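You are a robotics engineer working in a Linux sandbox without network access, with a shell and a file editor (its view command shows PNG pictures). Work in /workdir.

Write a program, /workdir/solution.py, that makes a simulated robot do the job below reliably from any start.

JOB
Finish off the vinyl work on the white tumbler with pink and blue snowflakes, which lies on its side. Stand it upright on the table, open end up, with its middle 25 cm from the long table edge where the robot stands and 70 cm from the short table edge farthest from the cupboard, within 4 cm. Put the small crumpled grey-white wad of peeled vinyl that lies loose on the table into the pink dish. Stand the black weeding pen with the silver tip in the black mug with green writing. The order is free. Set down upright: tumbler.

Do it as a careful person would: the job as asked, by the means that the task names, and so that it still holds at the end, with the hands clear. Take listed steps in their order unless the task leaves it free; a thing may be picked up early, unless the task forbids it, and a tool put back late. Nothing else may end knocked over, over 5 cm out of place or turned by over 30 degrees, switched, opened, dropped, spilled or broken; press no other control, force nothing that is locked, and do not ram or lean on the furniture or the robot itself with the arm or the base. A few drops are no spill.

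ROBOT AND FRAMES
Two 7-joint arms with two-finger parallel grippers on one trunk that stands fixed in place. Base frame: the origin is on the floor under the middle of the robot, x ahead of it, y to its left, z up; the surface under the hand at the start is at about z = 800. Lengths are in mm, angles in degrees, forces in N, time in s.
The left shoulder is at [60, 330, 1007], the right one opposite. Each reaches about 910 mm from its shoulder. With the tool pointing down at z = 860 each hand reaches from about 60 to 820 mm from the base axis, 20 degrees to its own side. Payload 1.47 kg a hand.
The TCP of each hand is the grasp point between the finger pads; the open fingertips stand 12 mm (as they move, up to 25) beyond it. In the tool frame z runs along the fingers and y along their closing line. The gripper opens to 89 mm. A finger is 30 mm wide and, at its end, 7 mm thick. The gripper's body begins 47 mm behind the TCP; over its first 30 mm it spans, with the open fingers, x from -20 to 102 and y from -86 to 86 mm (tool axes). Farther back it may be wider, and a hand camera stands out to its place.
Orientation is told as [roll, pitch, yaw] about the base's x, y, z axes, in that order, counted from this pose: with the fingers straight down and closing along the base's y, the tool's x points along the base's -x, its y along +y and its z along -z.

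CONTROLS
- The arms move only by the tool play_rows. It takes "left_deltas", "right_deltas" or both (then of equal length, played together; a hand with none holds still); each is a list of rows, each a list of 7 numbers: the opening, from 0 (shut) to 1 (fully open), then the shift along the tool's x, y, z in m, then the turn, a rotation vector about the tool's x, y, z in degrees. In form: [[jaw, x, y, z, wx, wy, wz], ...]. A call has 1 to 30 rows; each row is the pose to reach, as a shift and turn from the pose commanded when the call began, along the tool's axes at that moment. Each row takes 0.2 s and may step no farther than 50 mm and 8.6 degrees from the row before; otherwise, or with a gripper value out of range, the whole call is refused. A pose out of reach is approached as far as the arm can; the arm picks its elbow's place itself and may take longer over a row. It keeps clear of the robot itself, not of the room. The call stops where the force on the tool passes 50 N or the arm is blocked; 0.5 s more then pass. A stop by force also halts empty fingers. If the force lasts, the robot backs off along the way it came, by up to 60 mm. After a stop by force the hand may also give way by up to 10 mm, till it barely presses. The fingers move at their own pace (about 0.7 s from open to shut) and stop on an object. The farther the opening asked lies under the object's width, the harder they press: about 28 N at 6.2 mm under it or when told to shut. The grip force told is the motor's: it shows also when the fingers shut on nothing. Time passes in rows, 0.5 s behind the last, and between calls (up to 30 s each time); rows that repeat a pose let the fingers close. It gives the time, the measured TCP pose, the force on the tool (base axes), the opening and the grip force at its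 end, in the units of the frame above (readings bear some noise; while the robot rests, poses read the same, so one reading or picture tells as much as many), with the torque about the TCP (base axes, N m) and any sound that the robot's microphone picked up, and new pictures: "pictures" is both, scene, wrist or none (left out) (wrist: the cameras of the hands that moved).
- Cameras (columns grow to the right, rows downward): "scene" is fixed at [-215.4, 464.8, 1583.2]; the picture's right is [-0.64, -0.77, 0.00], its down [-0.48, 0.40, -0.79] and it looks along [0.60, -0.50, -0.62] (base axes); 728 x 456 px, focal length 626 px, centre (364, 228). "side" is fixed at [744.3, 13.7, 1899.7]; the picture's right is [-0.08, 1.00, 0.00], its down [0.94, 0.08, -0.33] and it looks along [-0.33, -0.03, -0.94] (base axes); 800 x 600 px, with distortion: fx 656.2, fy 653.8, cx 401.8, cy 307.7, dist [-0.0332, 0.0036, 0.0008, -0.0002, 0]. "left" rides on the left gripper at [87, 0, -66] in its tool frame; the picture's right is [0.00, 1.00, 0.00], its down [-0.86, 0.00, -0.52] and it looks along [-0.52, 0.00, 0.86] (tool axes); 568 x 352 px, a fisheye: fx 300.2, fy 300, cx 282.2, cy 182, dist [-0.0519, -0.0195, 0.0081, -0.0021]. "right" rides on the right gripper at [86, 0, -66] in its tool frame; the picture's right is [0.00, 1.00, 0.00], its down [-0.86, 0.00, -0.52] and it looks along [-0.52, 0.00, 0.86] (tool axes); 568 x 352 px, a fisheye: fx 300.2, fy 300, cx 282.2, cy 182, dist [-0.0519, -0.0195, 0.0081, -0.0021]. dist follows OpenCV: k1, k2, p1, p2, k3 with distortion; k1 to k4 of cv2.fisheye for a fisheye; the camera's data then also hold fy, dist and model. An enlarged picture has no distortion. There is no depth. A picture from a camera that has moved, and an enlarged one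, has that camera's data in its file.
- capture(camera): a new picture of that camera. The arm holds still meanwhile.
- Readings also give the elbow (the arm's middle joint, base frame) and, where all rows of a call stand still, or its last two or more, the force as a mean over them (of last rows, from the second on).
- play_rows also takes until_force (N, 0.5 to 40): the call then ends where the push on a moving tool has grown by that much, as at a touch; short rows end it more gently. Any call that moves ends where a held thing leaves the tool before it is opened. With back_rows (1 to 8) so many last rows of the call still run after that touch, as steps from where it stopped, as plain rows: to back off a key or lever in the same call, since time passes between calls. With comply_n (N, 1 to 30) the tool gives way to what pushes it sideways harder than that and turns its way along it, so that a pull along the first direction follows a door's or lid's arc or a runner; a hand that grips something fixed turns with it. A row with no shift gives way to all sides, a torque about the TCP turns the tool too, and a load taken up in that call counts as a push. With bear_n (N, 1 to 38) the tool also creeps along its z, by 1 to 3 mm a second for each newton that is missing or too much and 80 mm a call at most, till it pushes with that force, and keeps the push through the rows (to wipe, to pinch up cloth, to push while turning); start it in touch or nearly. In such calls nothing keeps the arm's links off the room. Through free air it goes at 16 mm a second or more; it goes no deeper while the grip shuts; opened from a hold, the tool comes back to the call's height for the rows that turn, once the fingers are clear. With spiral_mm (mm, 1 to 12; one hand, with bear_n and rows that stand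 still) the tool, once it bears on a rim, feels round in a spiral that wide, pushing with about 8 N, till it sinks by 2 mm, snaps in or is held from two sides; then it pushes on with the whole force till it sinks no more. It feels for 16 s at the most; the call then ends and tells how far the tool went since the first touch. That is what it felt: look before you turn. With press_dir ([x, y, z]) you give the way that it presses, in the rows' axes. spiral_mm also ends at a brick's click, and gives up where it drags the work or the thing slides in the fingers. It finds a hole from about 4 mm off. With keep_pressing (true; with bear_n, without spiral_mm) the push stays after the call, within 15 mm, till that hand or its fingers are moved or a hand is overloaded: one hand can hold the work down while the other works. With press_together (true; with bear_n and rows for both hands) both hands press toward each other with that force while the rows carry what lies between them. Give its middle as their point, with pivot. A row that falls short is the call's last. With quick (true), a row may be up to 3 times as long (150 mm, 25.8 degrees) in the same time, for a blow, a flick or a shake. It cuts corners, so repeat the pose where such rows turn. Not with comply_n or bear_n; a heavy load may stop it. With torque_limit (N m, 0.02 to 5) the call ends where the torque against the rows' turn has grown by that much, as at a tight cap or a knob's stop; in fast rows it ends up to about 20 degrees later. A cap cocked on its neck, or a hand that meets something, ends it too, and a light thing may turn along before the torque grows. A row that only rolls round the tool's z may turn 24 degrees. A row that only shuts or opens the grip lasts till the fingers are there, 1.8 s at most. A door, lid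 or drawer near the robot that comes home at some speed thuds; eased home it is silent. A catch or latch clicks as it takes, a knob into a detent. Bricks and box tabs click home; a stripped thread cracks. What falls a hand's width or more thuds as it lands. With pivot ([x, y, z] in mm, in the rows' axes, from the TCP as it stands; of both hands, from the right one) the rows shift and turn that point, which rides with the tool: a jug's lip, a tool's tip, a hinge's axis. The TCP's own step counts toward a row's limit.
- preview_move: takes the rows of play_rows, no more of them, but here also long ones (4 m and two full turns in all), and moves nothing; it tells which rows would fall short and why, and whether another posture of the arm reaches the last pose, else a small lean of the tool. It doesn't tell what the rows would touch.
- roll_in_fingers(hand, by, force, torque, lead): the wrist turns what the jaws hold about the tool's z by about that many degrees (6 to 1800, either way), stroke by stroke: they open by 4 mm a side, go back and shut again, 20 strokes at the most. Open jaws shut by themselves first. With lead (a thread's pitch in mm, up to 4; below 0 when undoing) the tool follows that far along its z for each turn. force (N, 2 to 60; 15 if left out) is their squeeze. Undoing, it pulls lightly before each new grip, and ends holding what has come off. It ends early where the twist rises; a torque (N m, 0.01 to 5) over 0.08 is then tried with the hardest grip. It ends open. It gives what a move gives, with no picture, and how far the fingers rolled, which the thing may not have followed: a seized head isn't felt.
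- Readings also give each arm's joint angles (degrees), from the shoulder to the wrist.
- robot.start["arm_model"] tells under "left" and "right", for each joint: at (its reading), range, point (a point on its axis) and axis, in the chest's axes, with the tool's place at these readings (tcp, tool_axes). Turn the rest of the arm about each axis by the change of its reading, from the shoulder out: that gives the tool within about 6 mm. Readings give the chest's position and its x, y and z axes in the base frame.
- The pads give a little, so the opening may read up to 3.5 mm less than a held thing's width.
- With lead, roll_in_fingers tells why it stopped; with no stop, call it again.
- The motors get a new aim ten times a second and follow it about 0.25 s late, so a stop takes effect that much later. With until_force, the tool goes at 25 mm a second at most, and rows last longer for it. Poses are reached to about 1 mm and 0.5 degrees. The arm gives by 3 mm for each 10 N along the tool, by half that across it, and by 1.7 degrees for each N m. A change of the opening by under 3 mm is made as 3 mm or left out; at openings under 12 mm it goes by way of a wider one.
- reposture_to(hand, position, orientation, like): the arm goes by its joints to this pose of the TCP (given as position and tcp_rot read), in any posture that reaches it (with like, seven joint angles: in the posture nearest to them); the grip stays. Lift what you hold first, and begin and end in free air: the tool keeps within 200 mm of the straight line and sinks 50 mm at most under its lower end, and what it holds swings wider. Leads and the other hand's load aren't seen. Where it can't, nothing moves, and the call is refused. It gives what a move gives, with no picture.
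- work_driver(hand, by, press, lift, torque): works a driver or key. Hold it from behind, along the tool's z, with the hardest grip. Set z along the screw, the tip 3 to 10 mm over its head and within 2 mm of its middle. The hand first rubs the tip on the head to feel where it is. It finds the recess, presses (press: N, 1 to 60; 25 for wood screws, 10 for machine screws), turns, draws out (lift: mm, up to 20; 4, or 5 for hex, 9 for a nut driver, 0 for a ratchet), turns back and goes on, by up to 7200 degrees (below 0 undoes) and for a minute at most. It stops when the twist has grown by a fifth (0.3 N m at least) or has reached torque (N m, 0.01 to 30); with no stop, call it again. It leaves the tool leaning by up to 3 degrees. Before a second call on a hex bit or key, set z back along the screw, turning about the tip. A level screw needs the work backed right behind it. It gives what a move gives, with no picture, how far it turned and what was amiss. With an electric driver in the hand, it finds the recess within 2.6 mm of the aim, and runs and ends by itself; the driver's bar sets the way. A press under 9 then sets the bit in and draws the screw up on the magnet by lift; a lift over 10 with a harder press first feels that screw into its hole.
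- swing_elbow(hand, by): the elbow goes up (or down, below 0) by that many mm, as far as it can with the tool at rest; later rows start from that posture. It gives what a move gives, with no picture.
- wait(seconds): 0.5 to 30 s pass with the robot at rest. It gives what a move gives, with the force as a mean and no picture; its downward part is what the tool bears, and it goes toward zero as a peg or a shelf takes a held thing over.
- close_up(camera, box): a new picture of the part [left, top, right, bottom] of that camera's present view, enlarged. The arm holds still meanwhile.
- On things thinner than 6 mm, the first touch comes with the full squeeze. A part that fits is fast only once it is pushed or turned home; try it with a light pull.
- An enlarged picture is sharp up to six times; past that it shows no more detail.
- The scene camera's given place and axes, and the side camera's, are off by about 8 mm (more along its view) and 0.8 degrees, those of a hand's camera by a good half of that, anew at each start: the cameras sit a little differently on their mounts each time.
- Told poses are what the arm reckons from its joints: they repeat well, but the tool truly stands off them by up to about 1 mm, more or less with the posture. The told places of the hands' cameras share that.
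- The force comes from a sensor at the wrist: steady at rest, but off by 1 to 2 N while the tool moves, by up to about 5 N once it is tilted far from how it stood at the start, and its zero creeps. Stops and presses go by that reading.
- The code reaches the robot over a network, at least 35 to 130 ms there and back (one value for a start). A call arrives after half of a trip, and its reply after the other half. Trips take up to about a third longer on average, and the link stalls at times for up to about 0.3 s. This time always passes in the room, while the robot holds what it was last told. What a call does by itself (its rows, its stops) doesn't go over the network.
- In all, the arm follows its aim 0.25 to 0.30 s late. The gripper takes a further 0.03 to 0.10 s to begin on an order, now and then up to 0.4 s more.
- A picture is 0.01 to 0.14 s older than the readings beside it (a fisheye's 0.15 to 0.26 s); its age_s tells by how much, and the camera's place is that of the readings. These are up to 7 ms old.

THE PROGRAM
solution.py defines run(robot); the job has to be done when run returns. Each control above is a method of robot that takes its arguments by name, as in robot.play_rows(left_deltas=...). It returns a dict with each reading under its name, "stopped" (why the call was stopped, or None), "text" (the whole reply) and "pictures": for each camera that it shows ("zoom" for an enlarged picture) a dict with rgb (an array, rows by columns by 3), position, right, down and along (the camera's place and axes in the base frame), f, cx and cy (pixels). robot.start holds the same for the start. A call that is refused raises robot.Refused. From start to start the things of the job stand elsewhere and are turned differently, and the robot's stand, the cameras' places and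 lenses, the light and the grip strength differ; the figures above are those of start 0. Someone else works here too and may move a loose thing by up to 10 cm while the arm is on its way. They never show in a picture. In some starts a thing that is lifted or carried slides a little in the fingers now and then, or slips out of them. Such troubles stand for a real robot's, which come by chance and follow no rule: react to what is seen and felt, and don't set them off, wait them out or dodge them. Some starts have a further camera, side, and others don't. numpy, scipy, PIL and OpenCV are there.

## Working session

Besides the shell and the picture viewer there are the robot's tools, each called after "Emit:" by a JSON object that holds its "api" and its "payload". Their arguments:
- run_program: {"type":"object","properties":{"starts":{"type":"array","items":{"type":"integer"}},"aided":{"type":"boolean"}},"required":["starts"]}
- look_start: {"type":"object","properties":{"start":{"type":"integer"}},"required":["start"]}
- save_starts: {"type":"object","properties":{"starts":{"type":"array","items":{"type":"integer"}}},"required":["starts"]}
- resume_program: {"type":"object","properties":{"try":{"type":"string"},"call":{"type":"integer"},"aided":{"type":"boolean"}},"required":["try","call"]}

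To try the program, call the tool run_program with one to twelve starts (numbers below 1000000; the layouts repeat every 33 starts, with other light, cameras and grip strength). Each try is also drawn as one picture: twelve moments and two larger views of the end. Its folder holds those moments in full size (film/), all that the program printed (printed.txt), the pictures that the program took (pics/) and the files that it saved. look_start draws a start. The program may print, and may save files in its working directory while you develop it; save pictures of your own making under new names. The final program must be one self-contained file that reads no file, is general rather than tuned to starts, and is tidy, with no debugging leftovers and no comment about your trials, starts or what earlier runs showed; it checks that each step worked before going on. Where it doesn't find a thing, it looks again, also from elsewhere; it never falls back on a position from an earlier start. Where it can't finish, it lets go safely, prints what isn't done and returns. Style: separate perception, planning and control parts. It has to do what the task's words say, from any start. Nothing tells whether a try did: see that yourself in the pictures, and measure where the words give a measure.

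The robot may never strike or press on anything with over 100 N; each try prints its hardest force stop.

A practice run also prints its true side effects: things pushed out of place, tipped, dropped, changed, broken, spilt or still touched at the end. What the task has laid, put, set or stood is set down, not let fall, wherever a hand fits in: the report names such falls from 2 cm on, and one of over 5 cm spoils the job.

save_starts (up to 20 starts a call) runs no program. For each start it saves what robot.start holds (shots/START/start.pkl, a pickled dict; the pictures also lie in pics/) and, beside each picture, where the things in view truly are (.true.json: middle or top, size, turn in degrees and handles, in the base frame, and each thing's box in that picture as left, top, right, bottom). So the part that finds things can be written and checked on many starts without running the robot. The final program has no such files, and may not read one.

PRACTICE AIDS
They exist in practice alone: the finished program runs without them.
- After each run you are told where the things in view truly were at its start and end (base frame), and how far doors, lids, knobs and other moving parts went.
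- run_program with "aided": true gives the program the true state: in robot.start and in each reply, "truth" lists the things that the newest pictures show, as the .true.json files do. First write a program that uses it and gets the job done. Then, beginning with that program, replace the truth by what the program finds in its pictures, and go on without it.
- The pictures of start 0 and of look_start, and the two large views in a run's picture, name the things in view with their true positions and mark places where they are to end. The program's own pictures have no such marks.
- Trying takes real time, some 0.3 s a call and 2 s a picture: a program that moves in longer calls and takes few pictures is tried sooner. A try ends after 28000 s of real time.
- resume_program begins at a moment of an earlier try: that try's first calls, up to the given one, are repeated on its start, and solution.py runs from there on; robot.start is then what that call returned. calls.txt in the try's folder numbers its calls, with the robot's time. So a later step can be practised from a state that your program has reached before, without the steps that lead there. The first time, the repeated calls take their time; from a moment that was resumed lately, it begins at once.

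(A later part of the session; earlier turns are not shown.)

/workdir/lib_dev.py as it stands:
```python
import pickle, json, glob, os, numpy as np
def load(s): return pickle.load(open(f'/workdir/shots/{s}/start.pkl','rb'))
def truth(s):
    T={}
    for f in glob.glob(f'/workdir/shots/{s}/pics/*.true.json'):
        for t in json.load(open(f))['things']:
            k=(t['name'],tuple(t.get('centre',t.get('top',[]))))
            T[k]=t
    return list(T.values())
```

```bash
cd /workdir; mkdir -p dev; python3 -c "
from lib_dev import *
import cv2
for cam,cols,n,sc in (('scene',3,12,0.9),):
  for off in (0,12):
    ims=[]
    for s in range(off,min(off+n,23)):
        im=load(s)['pictures'][cam]['rgb'][...,::-1].copy()
        cv2.putText(im,str(s),(10,30),0,1,(0,255,255),2)
        ims.append(cv2.resize(im,None,fx=sc,fy=sc))
    while len(ims)%cols: ims.append(ims[0]*0)
    cv2.imwrite(f'dev/m_{cam}_{off}.png',np.vstack([np.hstack(ims[i:i+cols]) for i in range(0,len(ims),cols)]))
for s in range(23):
    st=load(s); print(s,{c:(p['rgb'].shape,round(p['f']),p['position'].tolist()) for c,p in st['pictures'].items() if c in('scene','side')}, st['left_tcp_rot'], st['right_tcp_rot'], st['pictures']['left']['f'])
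"
```

```text
0 {'scene': ((456, 728, 3), 626, [-215.4, 464.8, 1583.2]), 'side': ((600, 800, 3), 656, [744.3, 13.7, 1899.7])} [0.0, 0.1, 0.1] [0.0, 0.0, 0.0] 300.2
1 {'scene': ((456, 728, 3), 479, [821.9, 477.8, 1517.7]), 'side': ((600, 800, 3), 586, [567.3, -41.6, 1902.5])} [0.0, 0.0, -0.1] [-0.1, 0.0, 0.0] 300.2
2 {'scene': ((456, 728, 3), 549, [672.9, 734.6, 1498.8]), 'side': ((600, 800, 3), 771, [353.4, 102.7, 2248.5])} [0.0, 0.0, -0.1] [0.0, 0.0, -0.1] 300.2
3 {'scene': ((456, 728, 3), 556, [764.8, -615.4, 1449.9]), 'side': ((600, 800, 3), 587, [698.8, -0.0, 1798.6])} [-0.1, 0.0, -0.1] [0.0, 0.0, 0.0] 300.2
4 {'scene': ((456, 728, 3), 626, [836.6, -416.2, 1710.1]), 'side': ((600, 800, 3), 790, [686.8, -87.6, 2212.8])} [0.0, 0.0, 0.0] [0.0, 0.0, 0.0] 300.2
5 {'scene': ((456, 728, 3), 549, [820.5, -334.3, 1709.3]), 'side': ((600, 800, 3), 790, [335.0, 184.8, 2213.7])} [0.0, 0.0, 0.0] [-0.1, -0.1, 0.0] 300.2
6 {'scene': ((456, 728, 3), 619, [619.8, -774.6, 1609.0]), 'side': ((600, 800, 3), 790, [464.1, -195.2, 2295.6])} [0.0, 0.0, -0.1] [-0.2, 0.1, 0.0] 300.2
7 {'scene': ((456, 728, 3), 626, [560.2, 718.8, 1738.8]), 'side': ((600, 800, 3), 572, [811.7, 153.9, 1933.0])} [0.0, 0.0, -0.1] [0.1, 0.0, 0.0] 300.2
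8 {'scene': ((456, 728, 3), 460, [866.7, -250.3, 1756.0]), 'side': ((600, 800, 3), 525, [48.5, 112.9, 1847.5])} [0.0, 0.0, 0.0] [0.0, 0.0, 0.0] 300.2
9 {'scene': ((456, 728, 3), 589, [985.6, -310.3, 1693.1]), 'side': ((600, 800, 3), 610, [648.1, 191.0, 1829.6])} [0.0, 0.0, 0.2] [0.0, 0.0, 0.0] 300.2
10 {'scene': ((456, 728, 3), 614, [-73.3, 453.7, 1631.2]), 'side': ((600, 800, 3), 790, [-81.8, 21.4, 2172.0])} [0.1, 0.1, -0.1] [0.2, 0.0, 0.0] 300.2
11 {'scene': ((456, 728, 3), 527, [899.4, 531.9, 1479.6]), 'side': ((600, 800, 3), 489, [379.5, 51.8, 1898.0])} [0.1, 0.0, 0.0] [0.0, 0.0, -0.1] 300.2
12 {'scene': ((456, 728, 3), 506, [757.2, 477.5, 1624.8]), 'side': ((600, 800, 3), 708, [651.4, -85.0, 1820.4])} [0.1, 0.1, 0.0] [0.0, 0.0, 0.0] 300.2
13 {'scene': ((456, 728, 3), 626, [691.4, -568.1, 1598.2]), 'side': ((600, 800, 3), 569, [113.0, -140.3, 1854.4])} [0.0, 0.0, 0.0] [0.1, -0.1, 0.0] 300.2
14 {'scene': ((456, 728, 3), 626, [626.4, -584.4, 1637.6]), 'side': ((600, 800, 3), 648, [161.9, 166.1, 1856.2])} [0.0, 0.0, 0.0] [0.0, 0.0, 0.0] 300.2
15 {'scene': ((456, 728, 3), 613, [1009.9, -509.2, 1444.7]), 'side': ((600, 800, 3), 509, [642.2, 25.2, 1846.0])} [-0.1, -0.1, -0.1] [0.0, 0.1, 0.1] 300.2
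16 {'scene': ((456, 728, 3), 552, [745.9, 567.9, 1559.1]), 'side': ((600, 800, 3), 623, [532.2, 77.0, 1839.6])} [0.0, 0.1, 0.0] [0.0, 0.1, -0.1] 300.2
17 {'scene': ((456, 728, 3), 485, [972.0, 406.0, 1480.9]), 'side': ((600, 800, 3), 790, [211.8, -175.7, 1783.9])} [-0.1, 0.0, 0.0] [0.0, 0.0, 0.0] 300.2
18 {'scene': ((456, 728, 3), 626, [713.3, -779.8, 1939.0]), 'side': ((600, 800, 3), 790, [390.5, 141.5, 2246.2])} [0.0, -0.1, 0.2] [0.0, -0.1, 0.1] 300.2
19 {'scene': ((456, 728, 3), 626, [909.1, 745.7, 1485.5]), 'side': ((600, 800, 3), 683, [337.7, 133.7, 2002.7])} [-0.1, 0.0, 0.1] [0.2, 0.1, 0.4] 300.2
20 {'scene': ((456, 728, 3), 557, [836.8, -513.0, 1567.2]), 'side': ((600, 800, 3), 666, [125.4, 93.4, 1821.5])} [0.0, 0.0, 0.0] [0.0, 0.0, 0.0] 300.2
21 {'scene': ((456, 728, 3), 556, [735.8, 622.9, 1516.2]), 'side': ((600, 800, 3), 491, [591.4, 100.3, 1865.4])} [-0.1, 0.2, 0.1] [0.0, 0.0, 0.0] 300.2
22 {'scene': ((456, 728, 3), 626, [712.9, -848.4, 1864.4]), 'side': ((600, 800, 3), 660, [658.0, -97.8, 1825.8])} [0.1, 0.0, 0.0] [-0.1, 0.0, 0.0] 300.2
```

View /workdir/dev/m_scene_0.png

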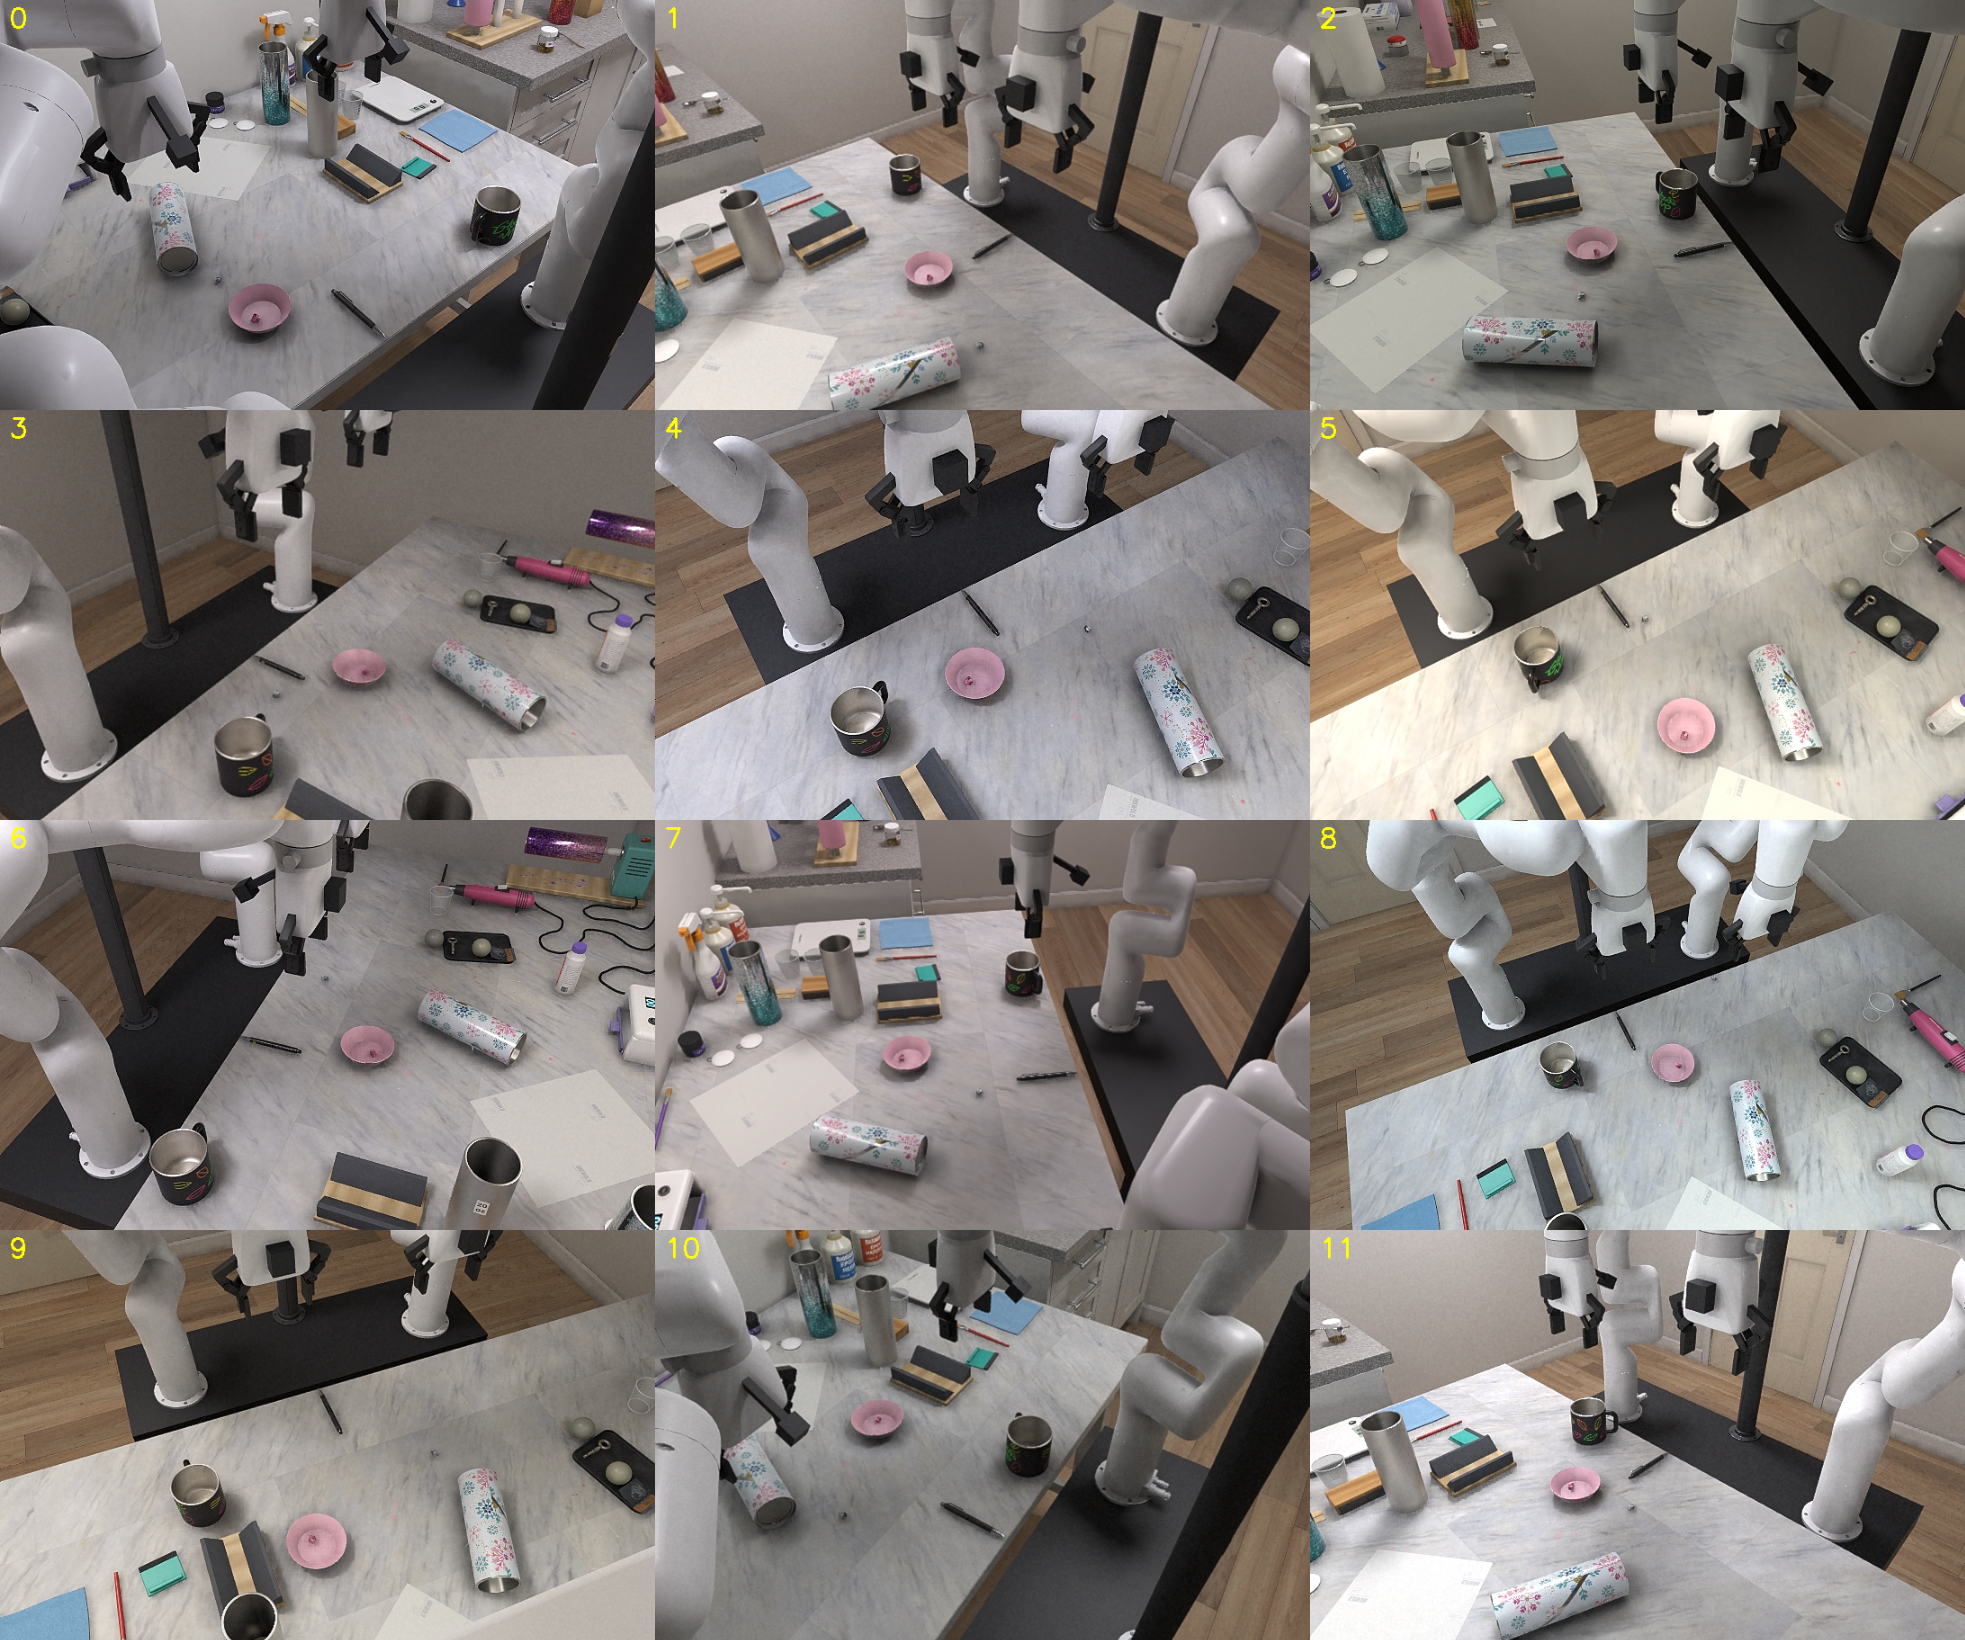

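```bash
cd /workdir; python3 -c "
from lib_dev import *
import cv2
for cam,cols,n,sc in (('side',3,9,0.8),('left',3,12,1.0)):
  for off in (0,):
    ims=[]
    for s in range(off+1,min(off+n+1,23)):
        im=load(s)['pictures'][cam]['rgb'][...,::-1].copy()
        cv2.putText(im,str(s),(10,30),0,1,(0,255,255),2)
        ims.append(cv2.resize(im,None,fx=sc,fy=sc))
    while len(ims)%cols: ims.append(ims[0]*0)
    cv2.imwrite(f'dev/m_{cam}_{off}.png',np.vstack([np.hstack(ims[i:i+cols]) for i in range(0,len(ims),cols)]))
"
```

```text
(no output)
```

View /workdir/dev/m_side_0.png

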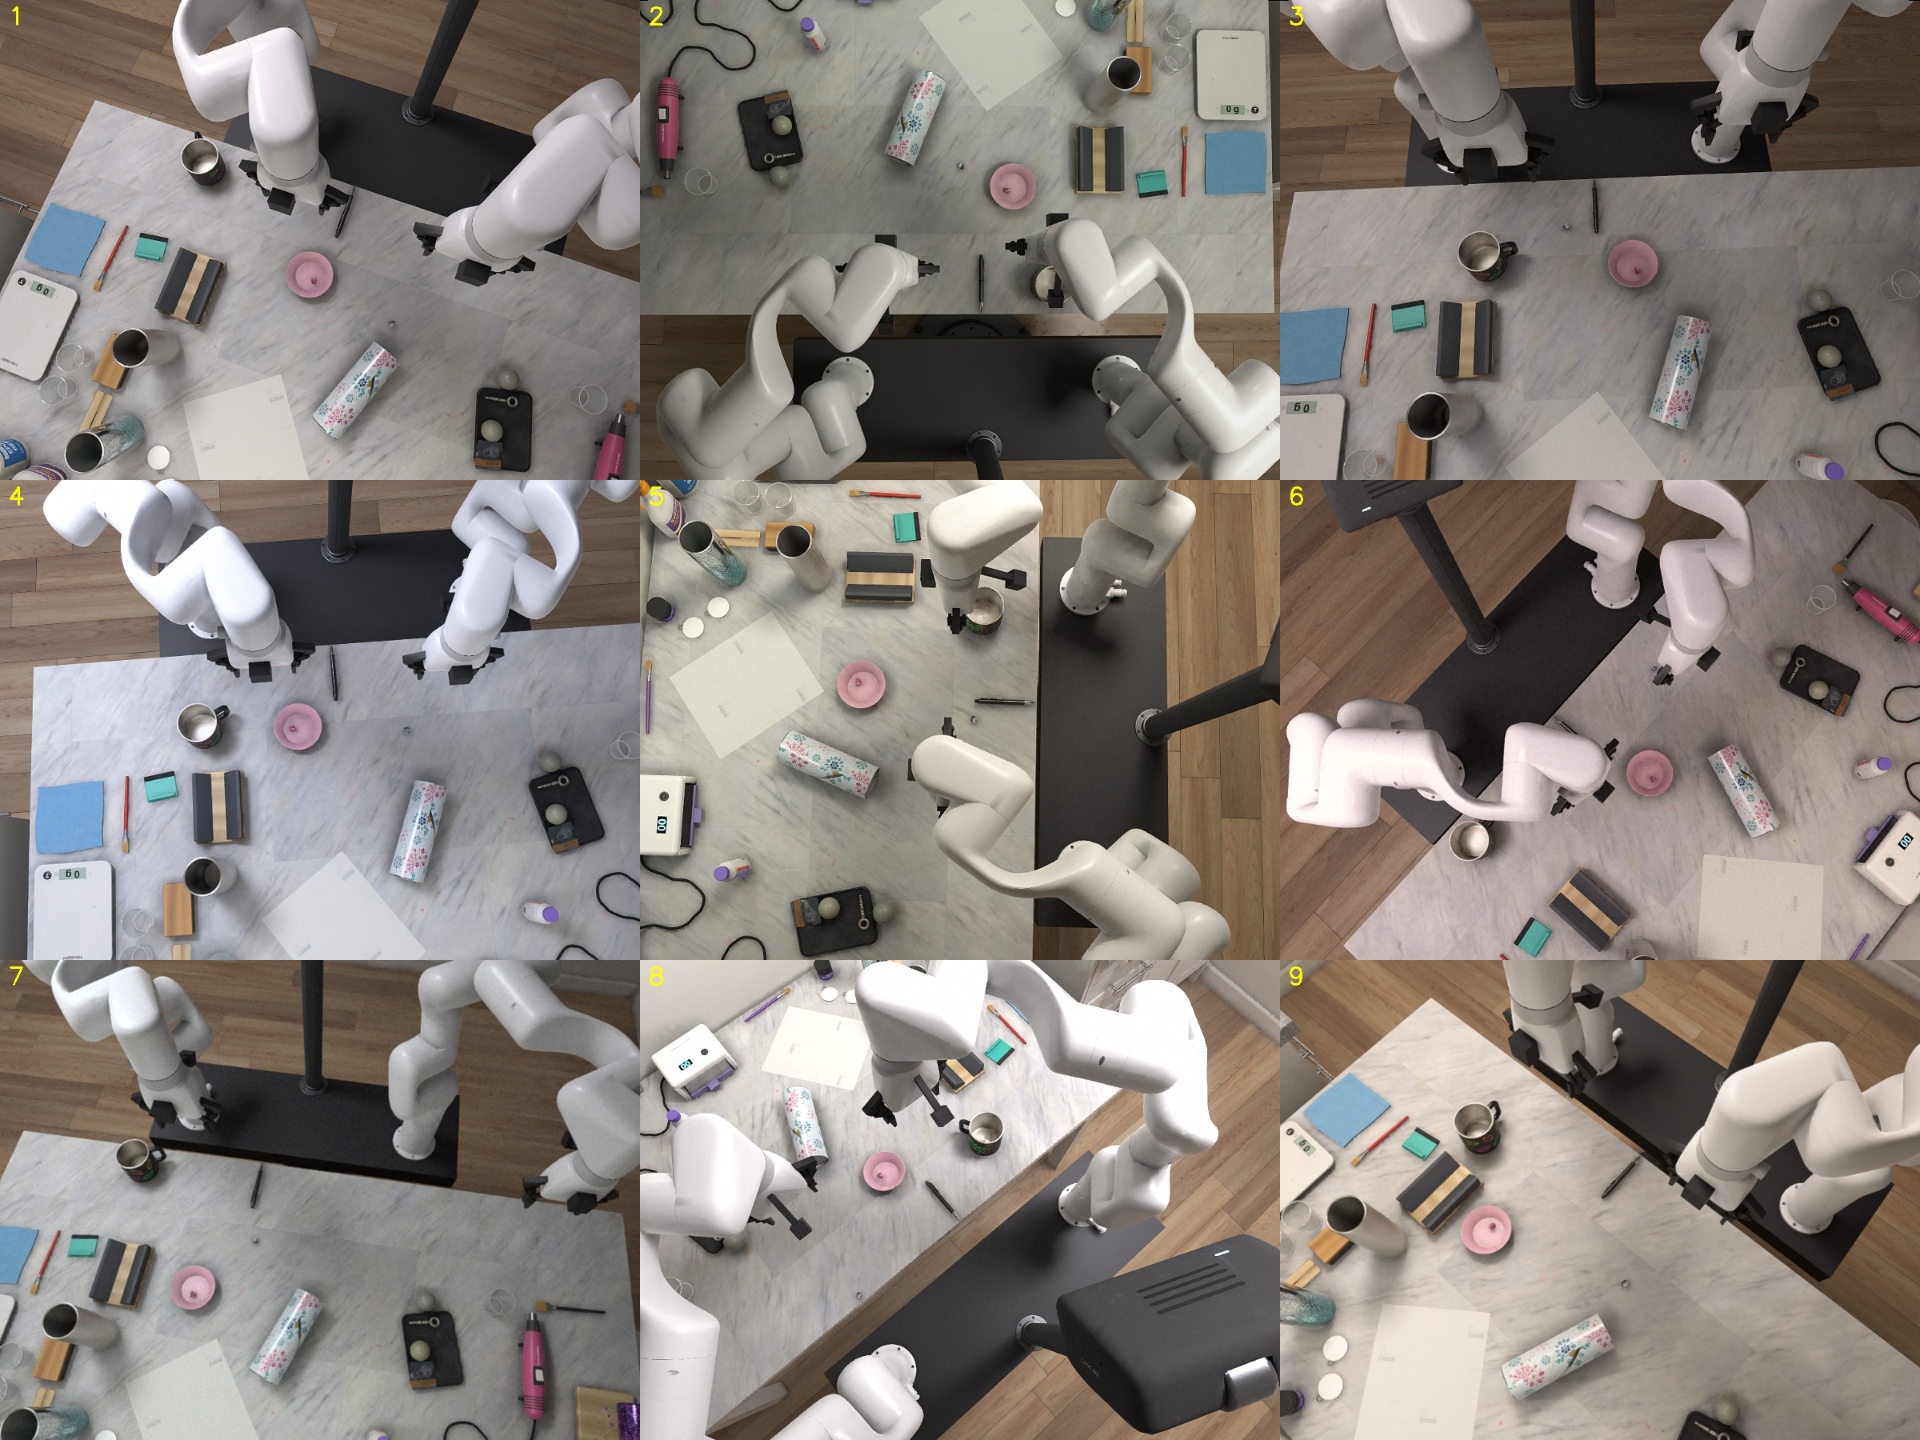

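View /workdir/dev/m_left_0.png

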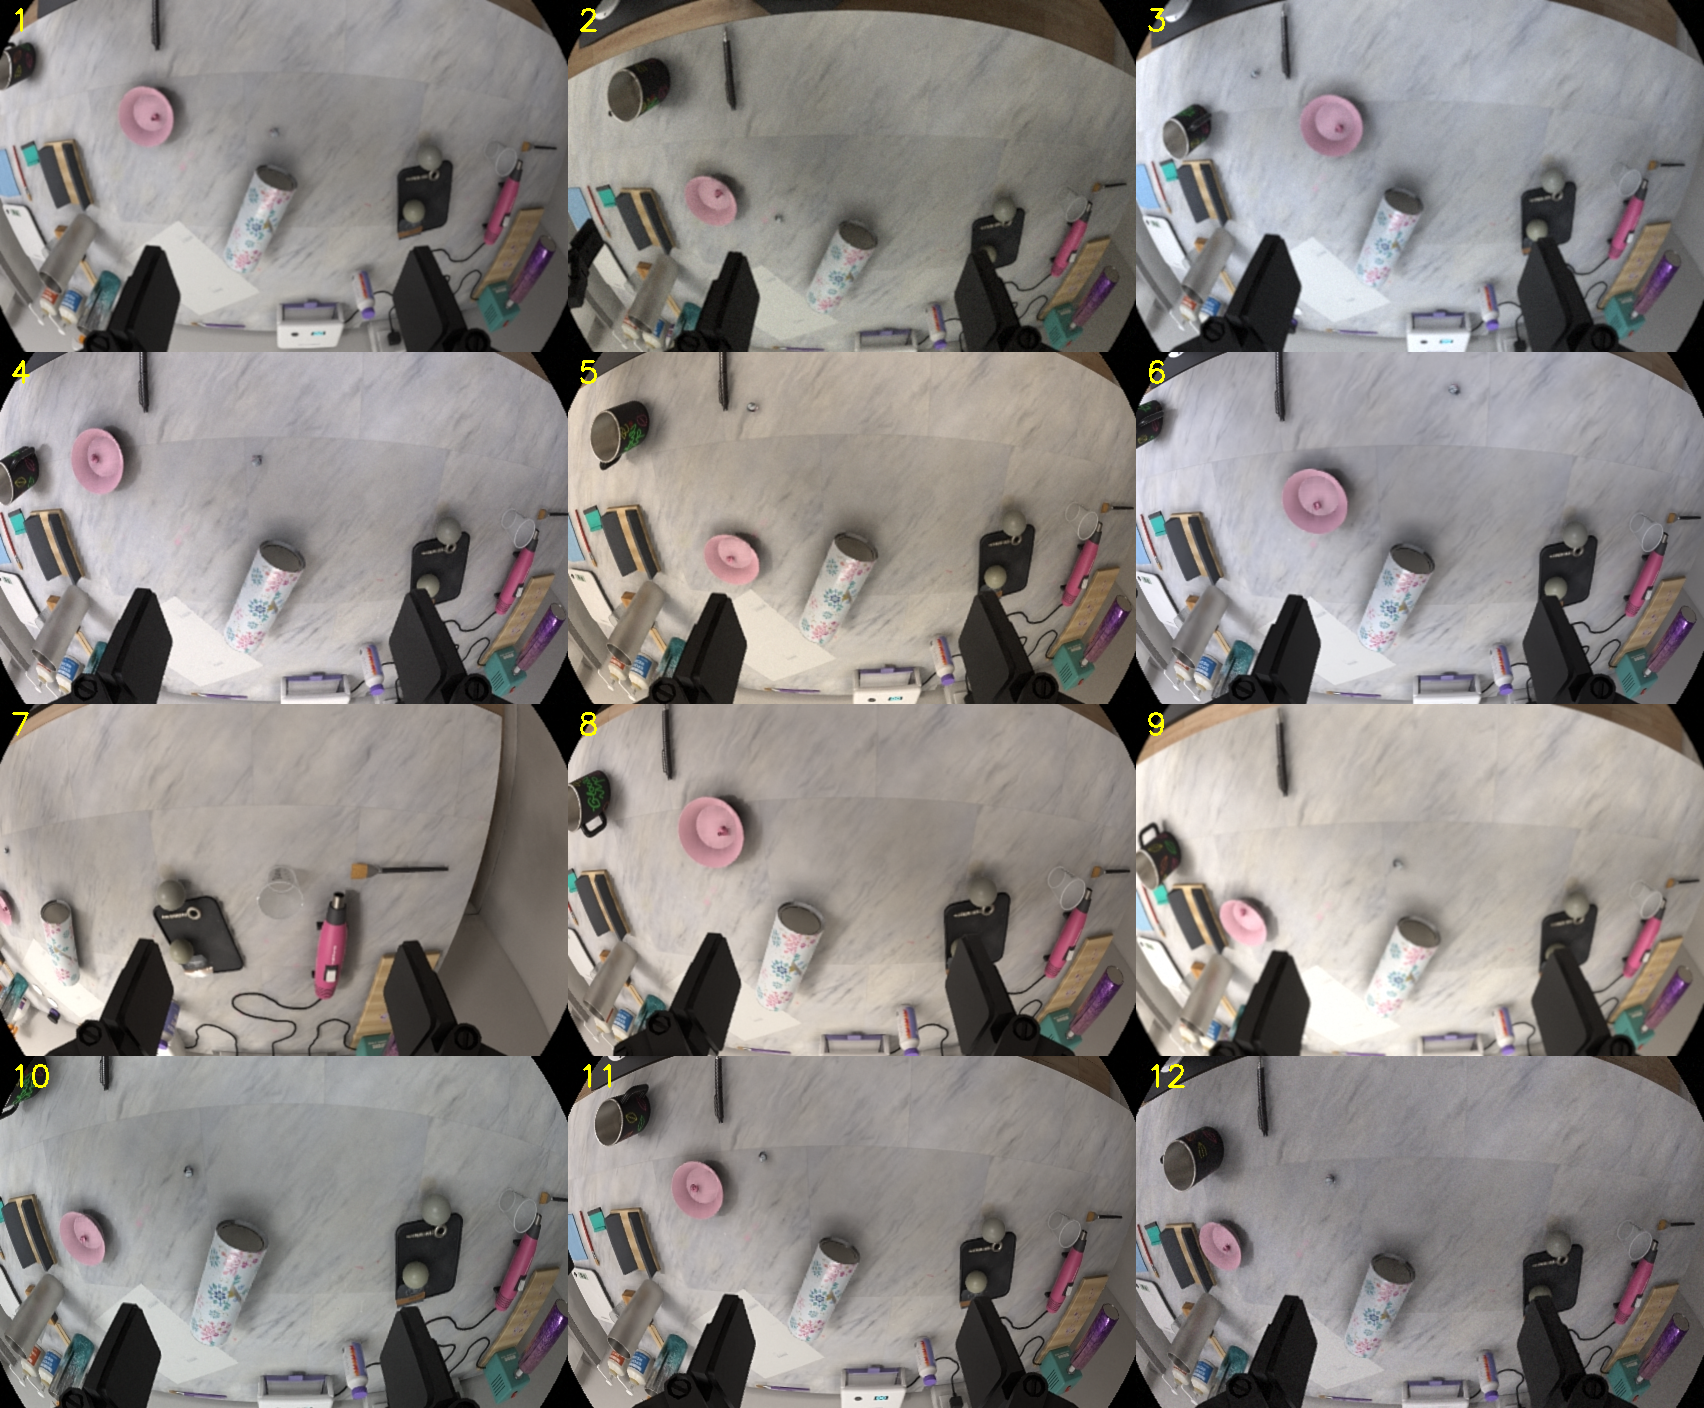

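```bash
mkdir -p /workdir/src /workdir/exp; cd /workdir; cat > exp/base.py <<'E'
import numpy as np, cv2, pickle, time
from scipy.spatial.transform import Rotation as Rot
R0=np.diag([-1.,1.,-1.])
def rot_of(rpy): return Rot.from_euler('xyz',rpy,degrees=True).as_matrix()@R0
def rpy_of(R): return Rot.from_matrix(R@R0).as_euler('xyz',degrees=True)
def Rz(a): return Rot.from_euler('z',a,degrees=True).as_matrix()
def Ry(a): return Rot.from_euler('y',a,degrees=True).as_matrix()
def Rx(a): return Rot.from_euler('x',a,degrees=True).as_matrix()
def tool(yaw,pitch=0): return Rz(yaw)@Ry(pitch)@R0
CAM=np.array([87.,0,-66])
class Bot:
    def __init__(s,r):
        s.r=r; s.st=dict(r.start); s.jaw={h:min(1,s.st[h+'_grip_width']/88.8) for h in('left','right')}; s.log=[]
    def upd(s,o):
        s.st.update({k:v for k,v in o.items() if k!='pictures'}); return o
    def pose(s,h): return np.array(s.st[h+'_position'],float),rot_of(s.st[h+'_tcp_rot'])
    def move(s,goals,jaw=None,step=40,turn=7.5,**kw):
        for h in (jaw or {}): s.jaw[h]=jaw[h]
        for _ in range(3):
            n=1;D={}
            for h,(p,R) in goals.items():
                p0,Ra=s.pose(h); d=Ra.T@(np.array(p,float)-p0); w=Rot.from_matrix(Ra.T@R).as_rotvec(degrees=True)
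                D[h]=(d,w); n=max(n,int(np.ceil(np.linalg.norm(d)/step)),int(np.ceil(np.linalg.norm(w)/turn)))
            m=min(n,30)
            rows={h+'_deltas':[[s.jaw[h],*(d*(i+1)/n/1000).tolist(),*(w*(i+1)/n).tolist()] for i in range(m)] for h,(d,w) in D.items()}
            o=s.upd(s.r.play_rows(**rows,**kw))
            if m==n or o['stopped']: break
        for h,(p,R) in goals.items():
            p0,Ra=s.pose(h)
            print('move',h,np.round(p),'err',np.round(p0-p,1),round(np.degrees(Rot.from_matrix(Ra.T@R).magnitude()),1),'q',s.st[h+'_joint angles'],'F',s.st[h+'_ft_force'],'w',s.st[h+'_grip_width'],o['stopped'])
        return o
    def grip(s,h,j):
        s.jaw[h]=j; o=s.upd(s.r.play_rows(**{h+'_deltas':[[j,0,0,0,0,0,0]]*2})); print('grip',h,j,s.st[h+'_grip_width'],s.st[h+'_finger_force'],s.st[h+'_ft_force']); return o
    def shot(s,cam,tag='',box=None):
        o=s.r.capture(camera=cam) if box is None else s.r.close_up(camera=cam,box=box)
        s.upd(o); p=list(o['pictures'].values())[0]
        s.log.append(dict(tag=tag,cam=cam,pic=p,st={k:v for k,v in s.st.items() if k!='pictures'})); return p
    def save(s): pickle.dump(s.log,open('log.pkl','wb'))
def campose(c,yaw,pitch):
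    R=tool(yaw,pitch); return np.array(c,float)-R@CAM,R
E
cat > exp/e1.py <<'E'
def run(robot):
    b=Bot(robot)
    for h in('left','right'): b.log.append(dict(tag='start',cam=h,pic=robot.start['pictures'][h],st={k:v for k,v in robot.start.items() if k!='pictures'}))
    o=b.move({'left':([420,260,1130],tool(90,0)),'right':([420,-260,1130],tool(-90,0))})
    print(o['text']); print(o.keys())
    b.shot('left','y90');b.shot('right','y90')
    b.move({'left':campose([450,230,1250],180,31),'right':campose([450,-230,1250],-180,31)})
    b.shot('left','down');b.shot('right','down'); b.shot('scene')
    b.move({'left':campose([330,760,1200],225,31),'right':campose([300,-30,1150],-135,31)})
    b.shot('left','edge');b.shot('right','pen')
    z=b.shot('right','zoom',[184,120,384,244]); print({k:(v if k!='rgb' else v.shape) for k,v in z.items()})
    b.move({'left':campose([400,500,1200],200,31),'right':campose([350,-330,1200],-180,31)})
    b.move({'left':campose([640,130,1200],160,31)})
    b.shot('left','tumb');b.shot('right','mug')
    o=robot.preview_move(left_deltas=[[1,0,0,0.1,0,0,0],[1,0,0,0.6,0,0,0]]); print(o)
    b.save()
E
cat exp/base.py exp/e1.py > solution.py
```

```text
(no output)
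```

Emit:
{"api": "run_program", "payload": {"starts": [0], "aided": true}}

```text
start 0: the program ran to its end; ended at 16 s after 16 calls; force stops 0; side effects: none; picture: runs/003_start0/film.png
truly, at the start (base frame, mm): snowflake tumbler middle [638.0, 163.0, 837.0], turned -112.0 degrees; craft table top [630.0, 150.0, 800.0], turned -90.0 degrees; vinyl wad middle [478.0, 158.0, 806.0], turned -44.0 degrees; scrap dish middle [357.0, 143.0, 815.0], turned 103.0 degrees; weeding pen middle [248.0, 9.0, 807.0], turned -90.0 degrees; steel mug middle [232.0, -333.0, 844.0], turned -161.0 degrees; vinyl overhang middle [542.0, 201.0, 836.0], its own corners [[538.0, 202.0, 800.0], [538.0, 202.0, 800.0], [546.0, 199.0, 800.0], [546.0, 199.0, 800.0]], 39% lying open; vinyl wad middle [353.0, 157.0, 811.0], turned 103.0 degrees; weeding pen button middle [315.0, 10.0, 806.0], slid to -0.0 (shut 0.0, open 5.0); resin ball middle [502.0, 479.0, 823.0], turned -90.0 degrees; tumbler cradle middle [545.0, -270.0, 821.0], turned -90.0 degrees; eye bolt middle [550.0, 484.0, 808.0], turned 100.0 degrees
truly, at the end (base frame, mm): snowflake tumbler middle [638.0, 163.0, 837.0], turned -112.0 degrees; craft table top [630.0, 150.0, 800.0], turned -90.0 degrees; vinyl wad middle [478.0, 158.0, 806.0], turned -44.0 degrees; scrap dish middle [357.0, 143.0, 815.0], turned 103.0 degrees; weeding pen middle [248.0, 9.0, 807.0], turned -90.0 degrees; steel mug middle [232.0, -333.0, 844.0], turned -161.0 degrees; vinyl overhang middle [542.0, 201.0, 836.0], its own corners [[538.0, 202.0, 800.0], [538.0, 202.0, 800.0], [546.0, 199.0, 800.0], [546.0, 199.0, 800.0]], 39% lying open; long vinyl strip middle [603.0, 149.0, 812.0], its own corners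 [[644.0, 120.0, 826.0], [550.0, 185.0, 802.0], [554.0, 189.0, 801.0], [645.0, 121.0, 821.0]], 100% lying open; vinyl squeegee middle [490.0, -401.0, 805.0], turned -82.0 degrees; tumbler cradle middle [545.0, -270.0, 821.0], turned -90.0 degrees; glue bottle cap middle [822.0, 396.0, 920.0], turned -90.0 degrees; vinyl wad middle [353.0, 157.0, 811.0], turned 103.0 degrees; paint brush middle [545.0, -480.0, 804.0], turned -2.0 degrees; size label middle [695.0, -312.0, 950.0], turned 0.0 degrees; vinyl sheet middle [843.0, -16.0, 800.0], its own corners [[663.0, -4.0, 800.0], [796.0, -190.0, 800.0], [1023.0, -27.0, 800.0], [889.0, 159.0, 800.0]], 100% lying open; glue bottle middle [822.0, 396.0, 862.0], turned -90.0 degrees
truly, parts that move: weeding pen button slides from 0 (shut) to 5 (open) mm: -0 at the start, -0 to -0 on the way, -0 at the end; heat gun switch turns from -12 (shut) to 12 (open) degrees: -12 at the start, -12 to -12 on the way, -12 at the end
 'vinyl wad', 'centre': [478.0, 158.0, 806.0], 'size': [17.0, 17.0, 12.0], 'yaw': -44.0, 'tilt': 0, 'foot_top_z': [800.0, 812.0]}, {'name': 'scrap dish', 'centre': [357.0, 143.0, 815.0], 'size': [108.0, 108.0, 30.0], 'yaw': 103.0, 'tilt': 0, 'foot_top_z': [800.0, 830.0]}, {'name': 'weeding pen', 'centre': [248.0, 9.0, 807.0], 'size': [12.0, 16.0, 128.0], 'yaw': -90.0, 'tilt': 90, 'foot_top_z': [797.0, 817.0]}, {'name': 'steel mug', 'centre': [232.0, -333.0, 844.0], 'size': [87.0, 120.0, 89.0], 'yaw': -161.0, 'tilt': 0, 'foot_top_z': [800.0, 889.0]}, {'name': 'vinyl overhang', 'centre': [542.0, 201.0, 836.0], 'corners': [[560.0, 233.0, 836.0], [551.0, 237.0, 836.0], [524.0, 168.0, 837.0], [533.0, 165.0, 837.0]], 'top_z': 874.0, 'own_corners': [[538.0, 202.0, 800.0], [538.0, 202.0, 800.0], [546.0, 199.0, 800.0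], [546.0, 199.0, 800.0]], 'lies_open': 0.39}, {'name': 'long vinyl strip', 'centre': [603.0, 149.0, 812.0], 'corners': [[650.0, 110.0, 827.0], [554.0, 189.0, 801.0], [550.0, 185.0, 802.0], [649.0, 109.0, 821.0]], 'top_z': 827.0, 'own_corners': [[644.0, 120.0, 826.0], [550.0, 185.0, 802.0], [554.0, 189.0, 801.0], [645.0, 121.0, 821.0]], 'lies_open': 1.0}, {'name': 'vinyl squeegee', 'centre': [490.0, -401.0, 805.0], 'size': [70.0, 60.0, 11.0], 'yaw': -82.0, 'tilt': 0, 'foot_top_z': [800.0, 811.0]}, {'name': 'tumbler cradle', 'centre': [545.0, -270.0, 821.0], 'size': [110.0, 160.0, 42.0], 'yaw': -90.0, 'tilt': 0, 'foot_top_z': [800.0, 842.0]}, {'name': 'glue bottle cap', 'centre': [822.0, 396.0, 920.0], 'size': [28.0, 28.0, 14.0], 'yaw': -90.0, 'tilt': 0, 'foot_top_z': [913.0, 927.0]}, {'name': 'vinyl wad', 'centre': [353.0, 157.0, 811.0], 'size': [17.0, 15.0, 13.0], 'yaw': 103.0, 'tilt': 0, 'foot_top_z': [804.0, 817.0]}, {'name': 'paint brush', 'centre': [545.0, -480.0, 804.0], 'size': [170.0, 14.0, 9.0], 'yaw': -2.0, 'tilt': 0, 'foot_top_z': [800.0, 809.0]}, {'name': 'size label', 'centre': [695.0, -312.0, 950.0], 'size': [16.0, 30.0, 0.0], 'yaw': 0.0, 'tilt': 90, 'foot_top_z': [935.0, 965.0]}, {'name': 'vinyl sheet', 'centre': [843.0, -16.0, 800.0], 'corners': [[1023.0, -27.0, 800.0], [889.0, 159.0, 800.0], [663.0, -4.0, 800.0], [796.0, -190.0, 800.0]], 'top_z': 800.0, 'own_corners': [[663.0, -4.0, 800.0], [796.0, -190.0, 800.0], [1023.0, -27.0, 800.0], [889.0, 159.0, 800.0]], 'lies_open': 1.0}, {'name': 'glue bottle', 'centre': [822.0, 396.0, 862.0], 'size': [41.0, 41.0, 124.0], 'yaw': -90.0, 'tilt': 0, 'foot_top_z': [800.0, 924.0]}], 'pictures': {}}
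```

```bash
cd /workdir; ls runs/003_start0 runs/003_start0/pics; cut -c1-330 runs/003_start0/printed.txt | head -50; cat runs/003_start0/calls.txt | cut -c1-150; cd runs/003_start0; python3 -c "
import pickle,cv2,numpy as np
L=pickle.load(open('log.pkl','rb'))
ims=[]
for e in L:
    if e['cam']=='scene' or e['tag']=='start': continue
    im=cv2.resize(e['pic']['rgb'][...,::-1].copy(),(568,352)); cv2.putText(im,e['cam']+' '+e['tag'],(10,30),0,.7,(0,255,255),2); ims.append(im)
cv2.imwrite('/workdir/dev/a.png',np.vstack([np.hstack(ims[i:i+3]) for i in range(0,9,3)]))
"
```

```text
runs/003_start0:
calls.txt
film
film.png
log.pkl
pics
printed.txt
solution.py

runs/003_start0/pics:
000_left.json
000_left.png
000_right.json
000_right.png
000_scene.json
000_scene.png
000_side.json
000_side.png
002_left.json
002_left.png
003_right.json
003_right.png
006_left.json
006_left.png
007_right.json
007_right.png
008_scene.json
008_scene.png
010_left.json
010_left.png
011_right.json
011_right.png
012_zoom.json
012_zoom.png
016_left.json
016_left.png
017_right.json
017_right.png
move left [ 420  260 1130] err [-0.5  0.  -0.1] 0.2 q [54.9, -25.3, -32.6, 109.9, -13.2, 92.0, -65.6] F [0.3, -0.2, 0.2] w 88.8 None
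move right [ 420 -260 1130] err [ 0.1 -0.5 -0.3] 0.3 q [16.4, -20.4, -4.4, 110.5, -1.2, 89.7, -77.9] F [0.1, 0.1, 0.0] w 88.8 None
t: 3.0
left_position: [419.5, 260.0, 1129.9]
left_tcp_rot: [0.2, 0.0, 89.9]
left_ft_force: [0.3, -0.2, 0.2]
left_torque: [0.03, 0.05, 0.01]
left_grip_width: 88.8
left_finger_force: 0.0
left_joint angles: [54.9, -25.3, -32.6, 109.9, -13.2, 92.0, -65.6]
left_elbow: [34.1, 416.1, 1290.9]
right_position: [420.1, -260.5, 1129.7]
right_tcp_rot: [0.1, 0.3, -89.9]
right_ft_force: [0.1, 0.1, 0.0]
right_torque: [-0.02, 0.02, 0.01]
right_grip_width: 88.8
right_finger_force: 0.1
right_joint angles: [16.4, -20.4, -4.4, 110.5, -1.2, 89.7, -77.9]
right_elbow: [10.0, -348.8, 1300.0]
left joints allow a turn about the tool's z of: [170.0, -260.0]
right joints allow a turn about the tool's z of: [320.0, -100.0]
chest position: [0.1, 0.1, 1007.1]
chest axes: [[1.0, 0.0, 0.0], [0.0, 1.0, -0.0001], [0.0, 0.0001, 1.0]]
dict_keys(['stopped', 'text', 't', 'left_position', 'left_tcp_rot', 'left_ft_force', 'left_torque', 'left_grip_width', 'left_finger_force', 'left_joint angles', 'left_elbow', 'right_position', 'right_tcp_rot', 'right_ft_force', 'right_torque', 'right_grip_width', 'right_finger_force', 'right_joint angles', 'right_elbow', "left j
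move left [ 409.  230. 1149.] err [ 0.3 -0.4 -0.5] 0.3 q [25.2, -44.5, -1.8, 135.5, -15.3, 60.6, 27.9] F [0.5, -0.2, 0.2] w 88.8 None
move right [ 409. -230. 1149.] err [-0.   0.9 -0.6] 0.1 q [-4.7, -47.1, 17.2, 135.4, 8.0, 59.8, 8.5] F [0.4, -0.3, -0.2] w 88.8 None
move left [ 301.  731. 1099.] err [0.7 0.7 1. ] 0.4 q [5.4, -43.5, -51.2, 127.2, -40.0, 54.6, 14.5] F [0.8, 0.0, 0.3] w 88.8 None
move right [ 271.  -59. 1049.] err [-0.  -0.8  0.1] 0.3 q [27.6, -56.0, 21.7, 154.8, 23.4, 49.2, -10.4] F [0.0, -0.1, 0.0] w 88.8 None
{'position': array([ 300. ,  -30.5, 1149.4]), 'right': array([ 0.7038, -0.7104,  0.0023]), 'down': array([-0.7104, -0.7038,  0.0066]), 'along': array([-0.0031, -0.0062, -1.    ]), 'f': 800.5, 'cx': 278.2, 'cy': 283.8, 'age_s': 0.208, 'rgb': (568, 568, 3)}
move left [ 362.  486. 1099.] err [-0.3 -0.  -1.7] 0.6 q [9.3, -60.2, -25.2, 146.9, -31.4, 60.6, 18.5] F [0.4, 0.3, 0.3] w 88.8 None
move right [ 309. -330. 1099.] err [ 0.2 -0.2 -0.7] 0.5 q [-2.4, -74.3, 0.8, 154.8, 2.3, 68.5, -2.2] F [-0.1, 0.2, -0.1] w 88.8 None
move left [ 602.  144. 1099.] err [-1.3 -0.2  0.6] 0.2 q [43.5, -4.8, -23.8, 112.3, -2.2, 41.1, 0.4] F [0.5, -0.2, 0.4] w 88.8 None
{'stopped': None, 'text': 'left hand would fall short: row 2 (row 2: the arm is stretched; short by 111.0 mm and 0.0 degrees; no clear posture reaches the last pose from here)', 'left hand would fall short': 'row 2 (row 2: the arm is stretched; short by 111.0 mm and 0.0 degrees; no clear posture reaches the last pose from here)'
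1 3.0 s play_rows
2 3.1 s capture
3 3.2 s capture
4 6.4 s play_rows
5 6.5 s capture
6 6.6 s capture
7 6.7 s capture
8 9.9 s play_rows
9 10.0 s capture
10 10.1 s capture
11 10.2 s close_up
12 12.3 s play_rows
13 15.9 s play_rows
14 16.0 s capture
15 16.1 s capture
16 16.2 s preview_move
```

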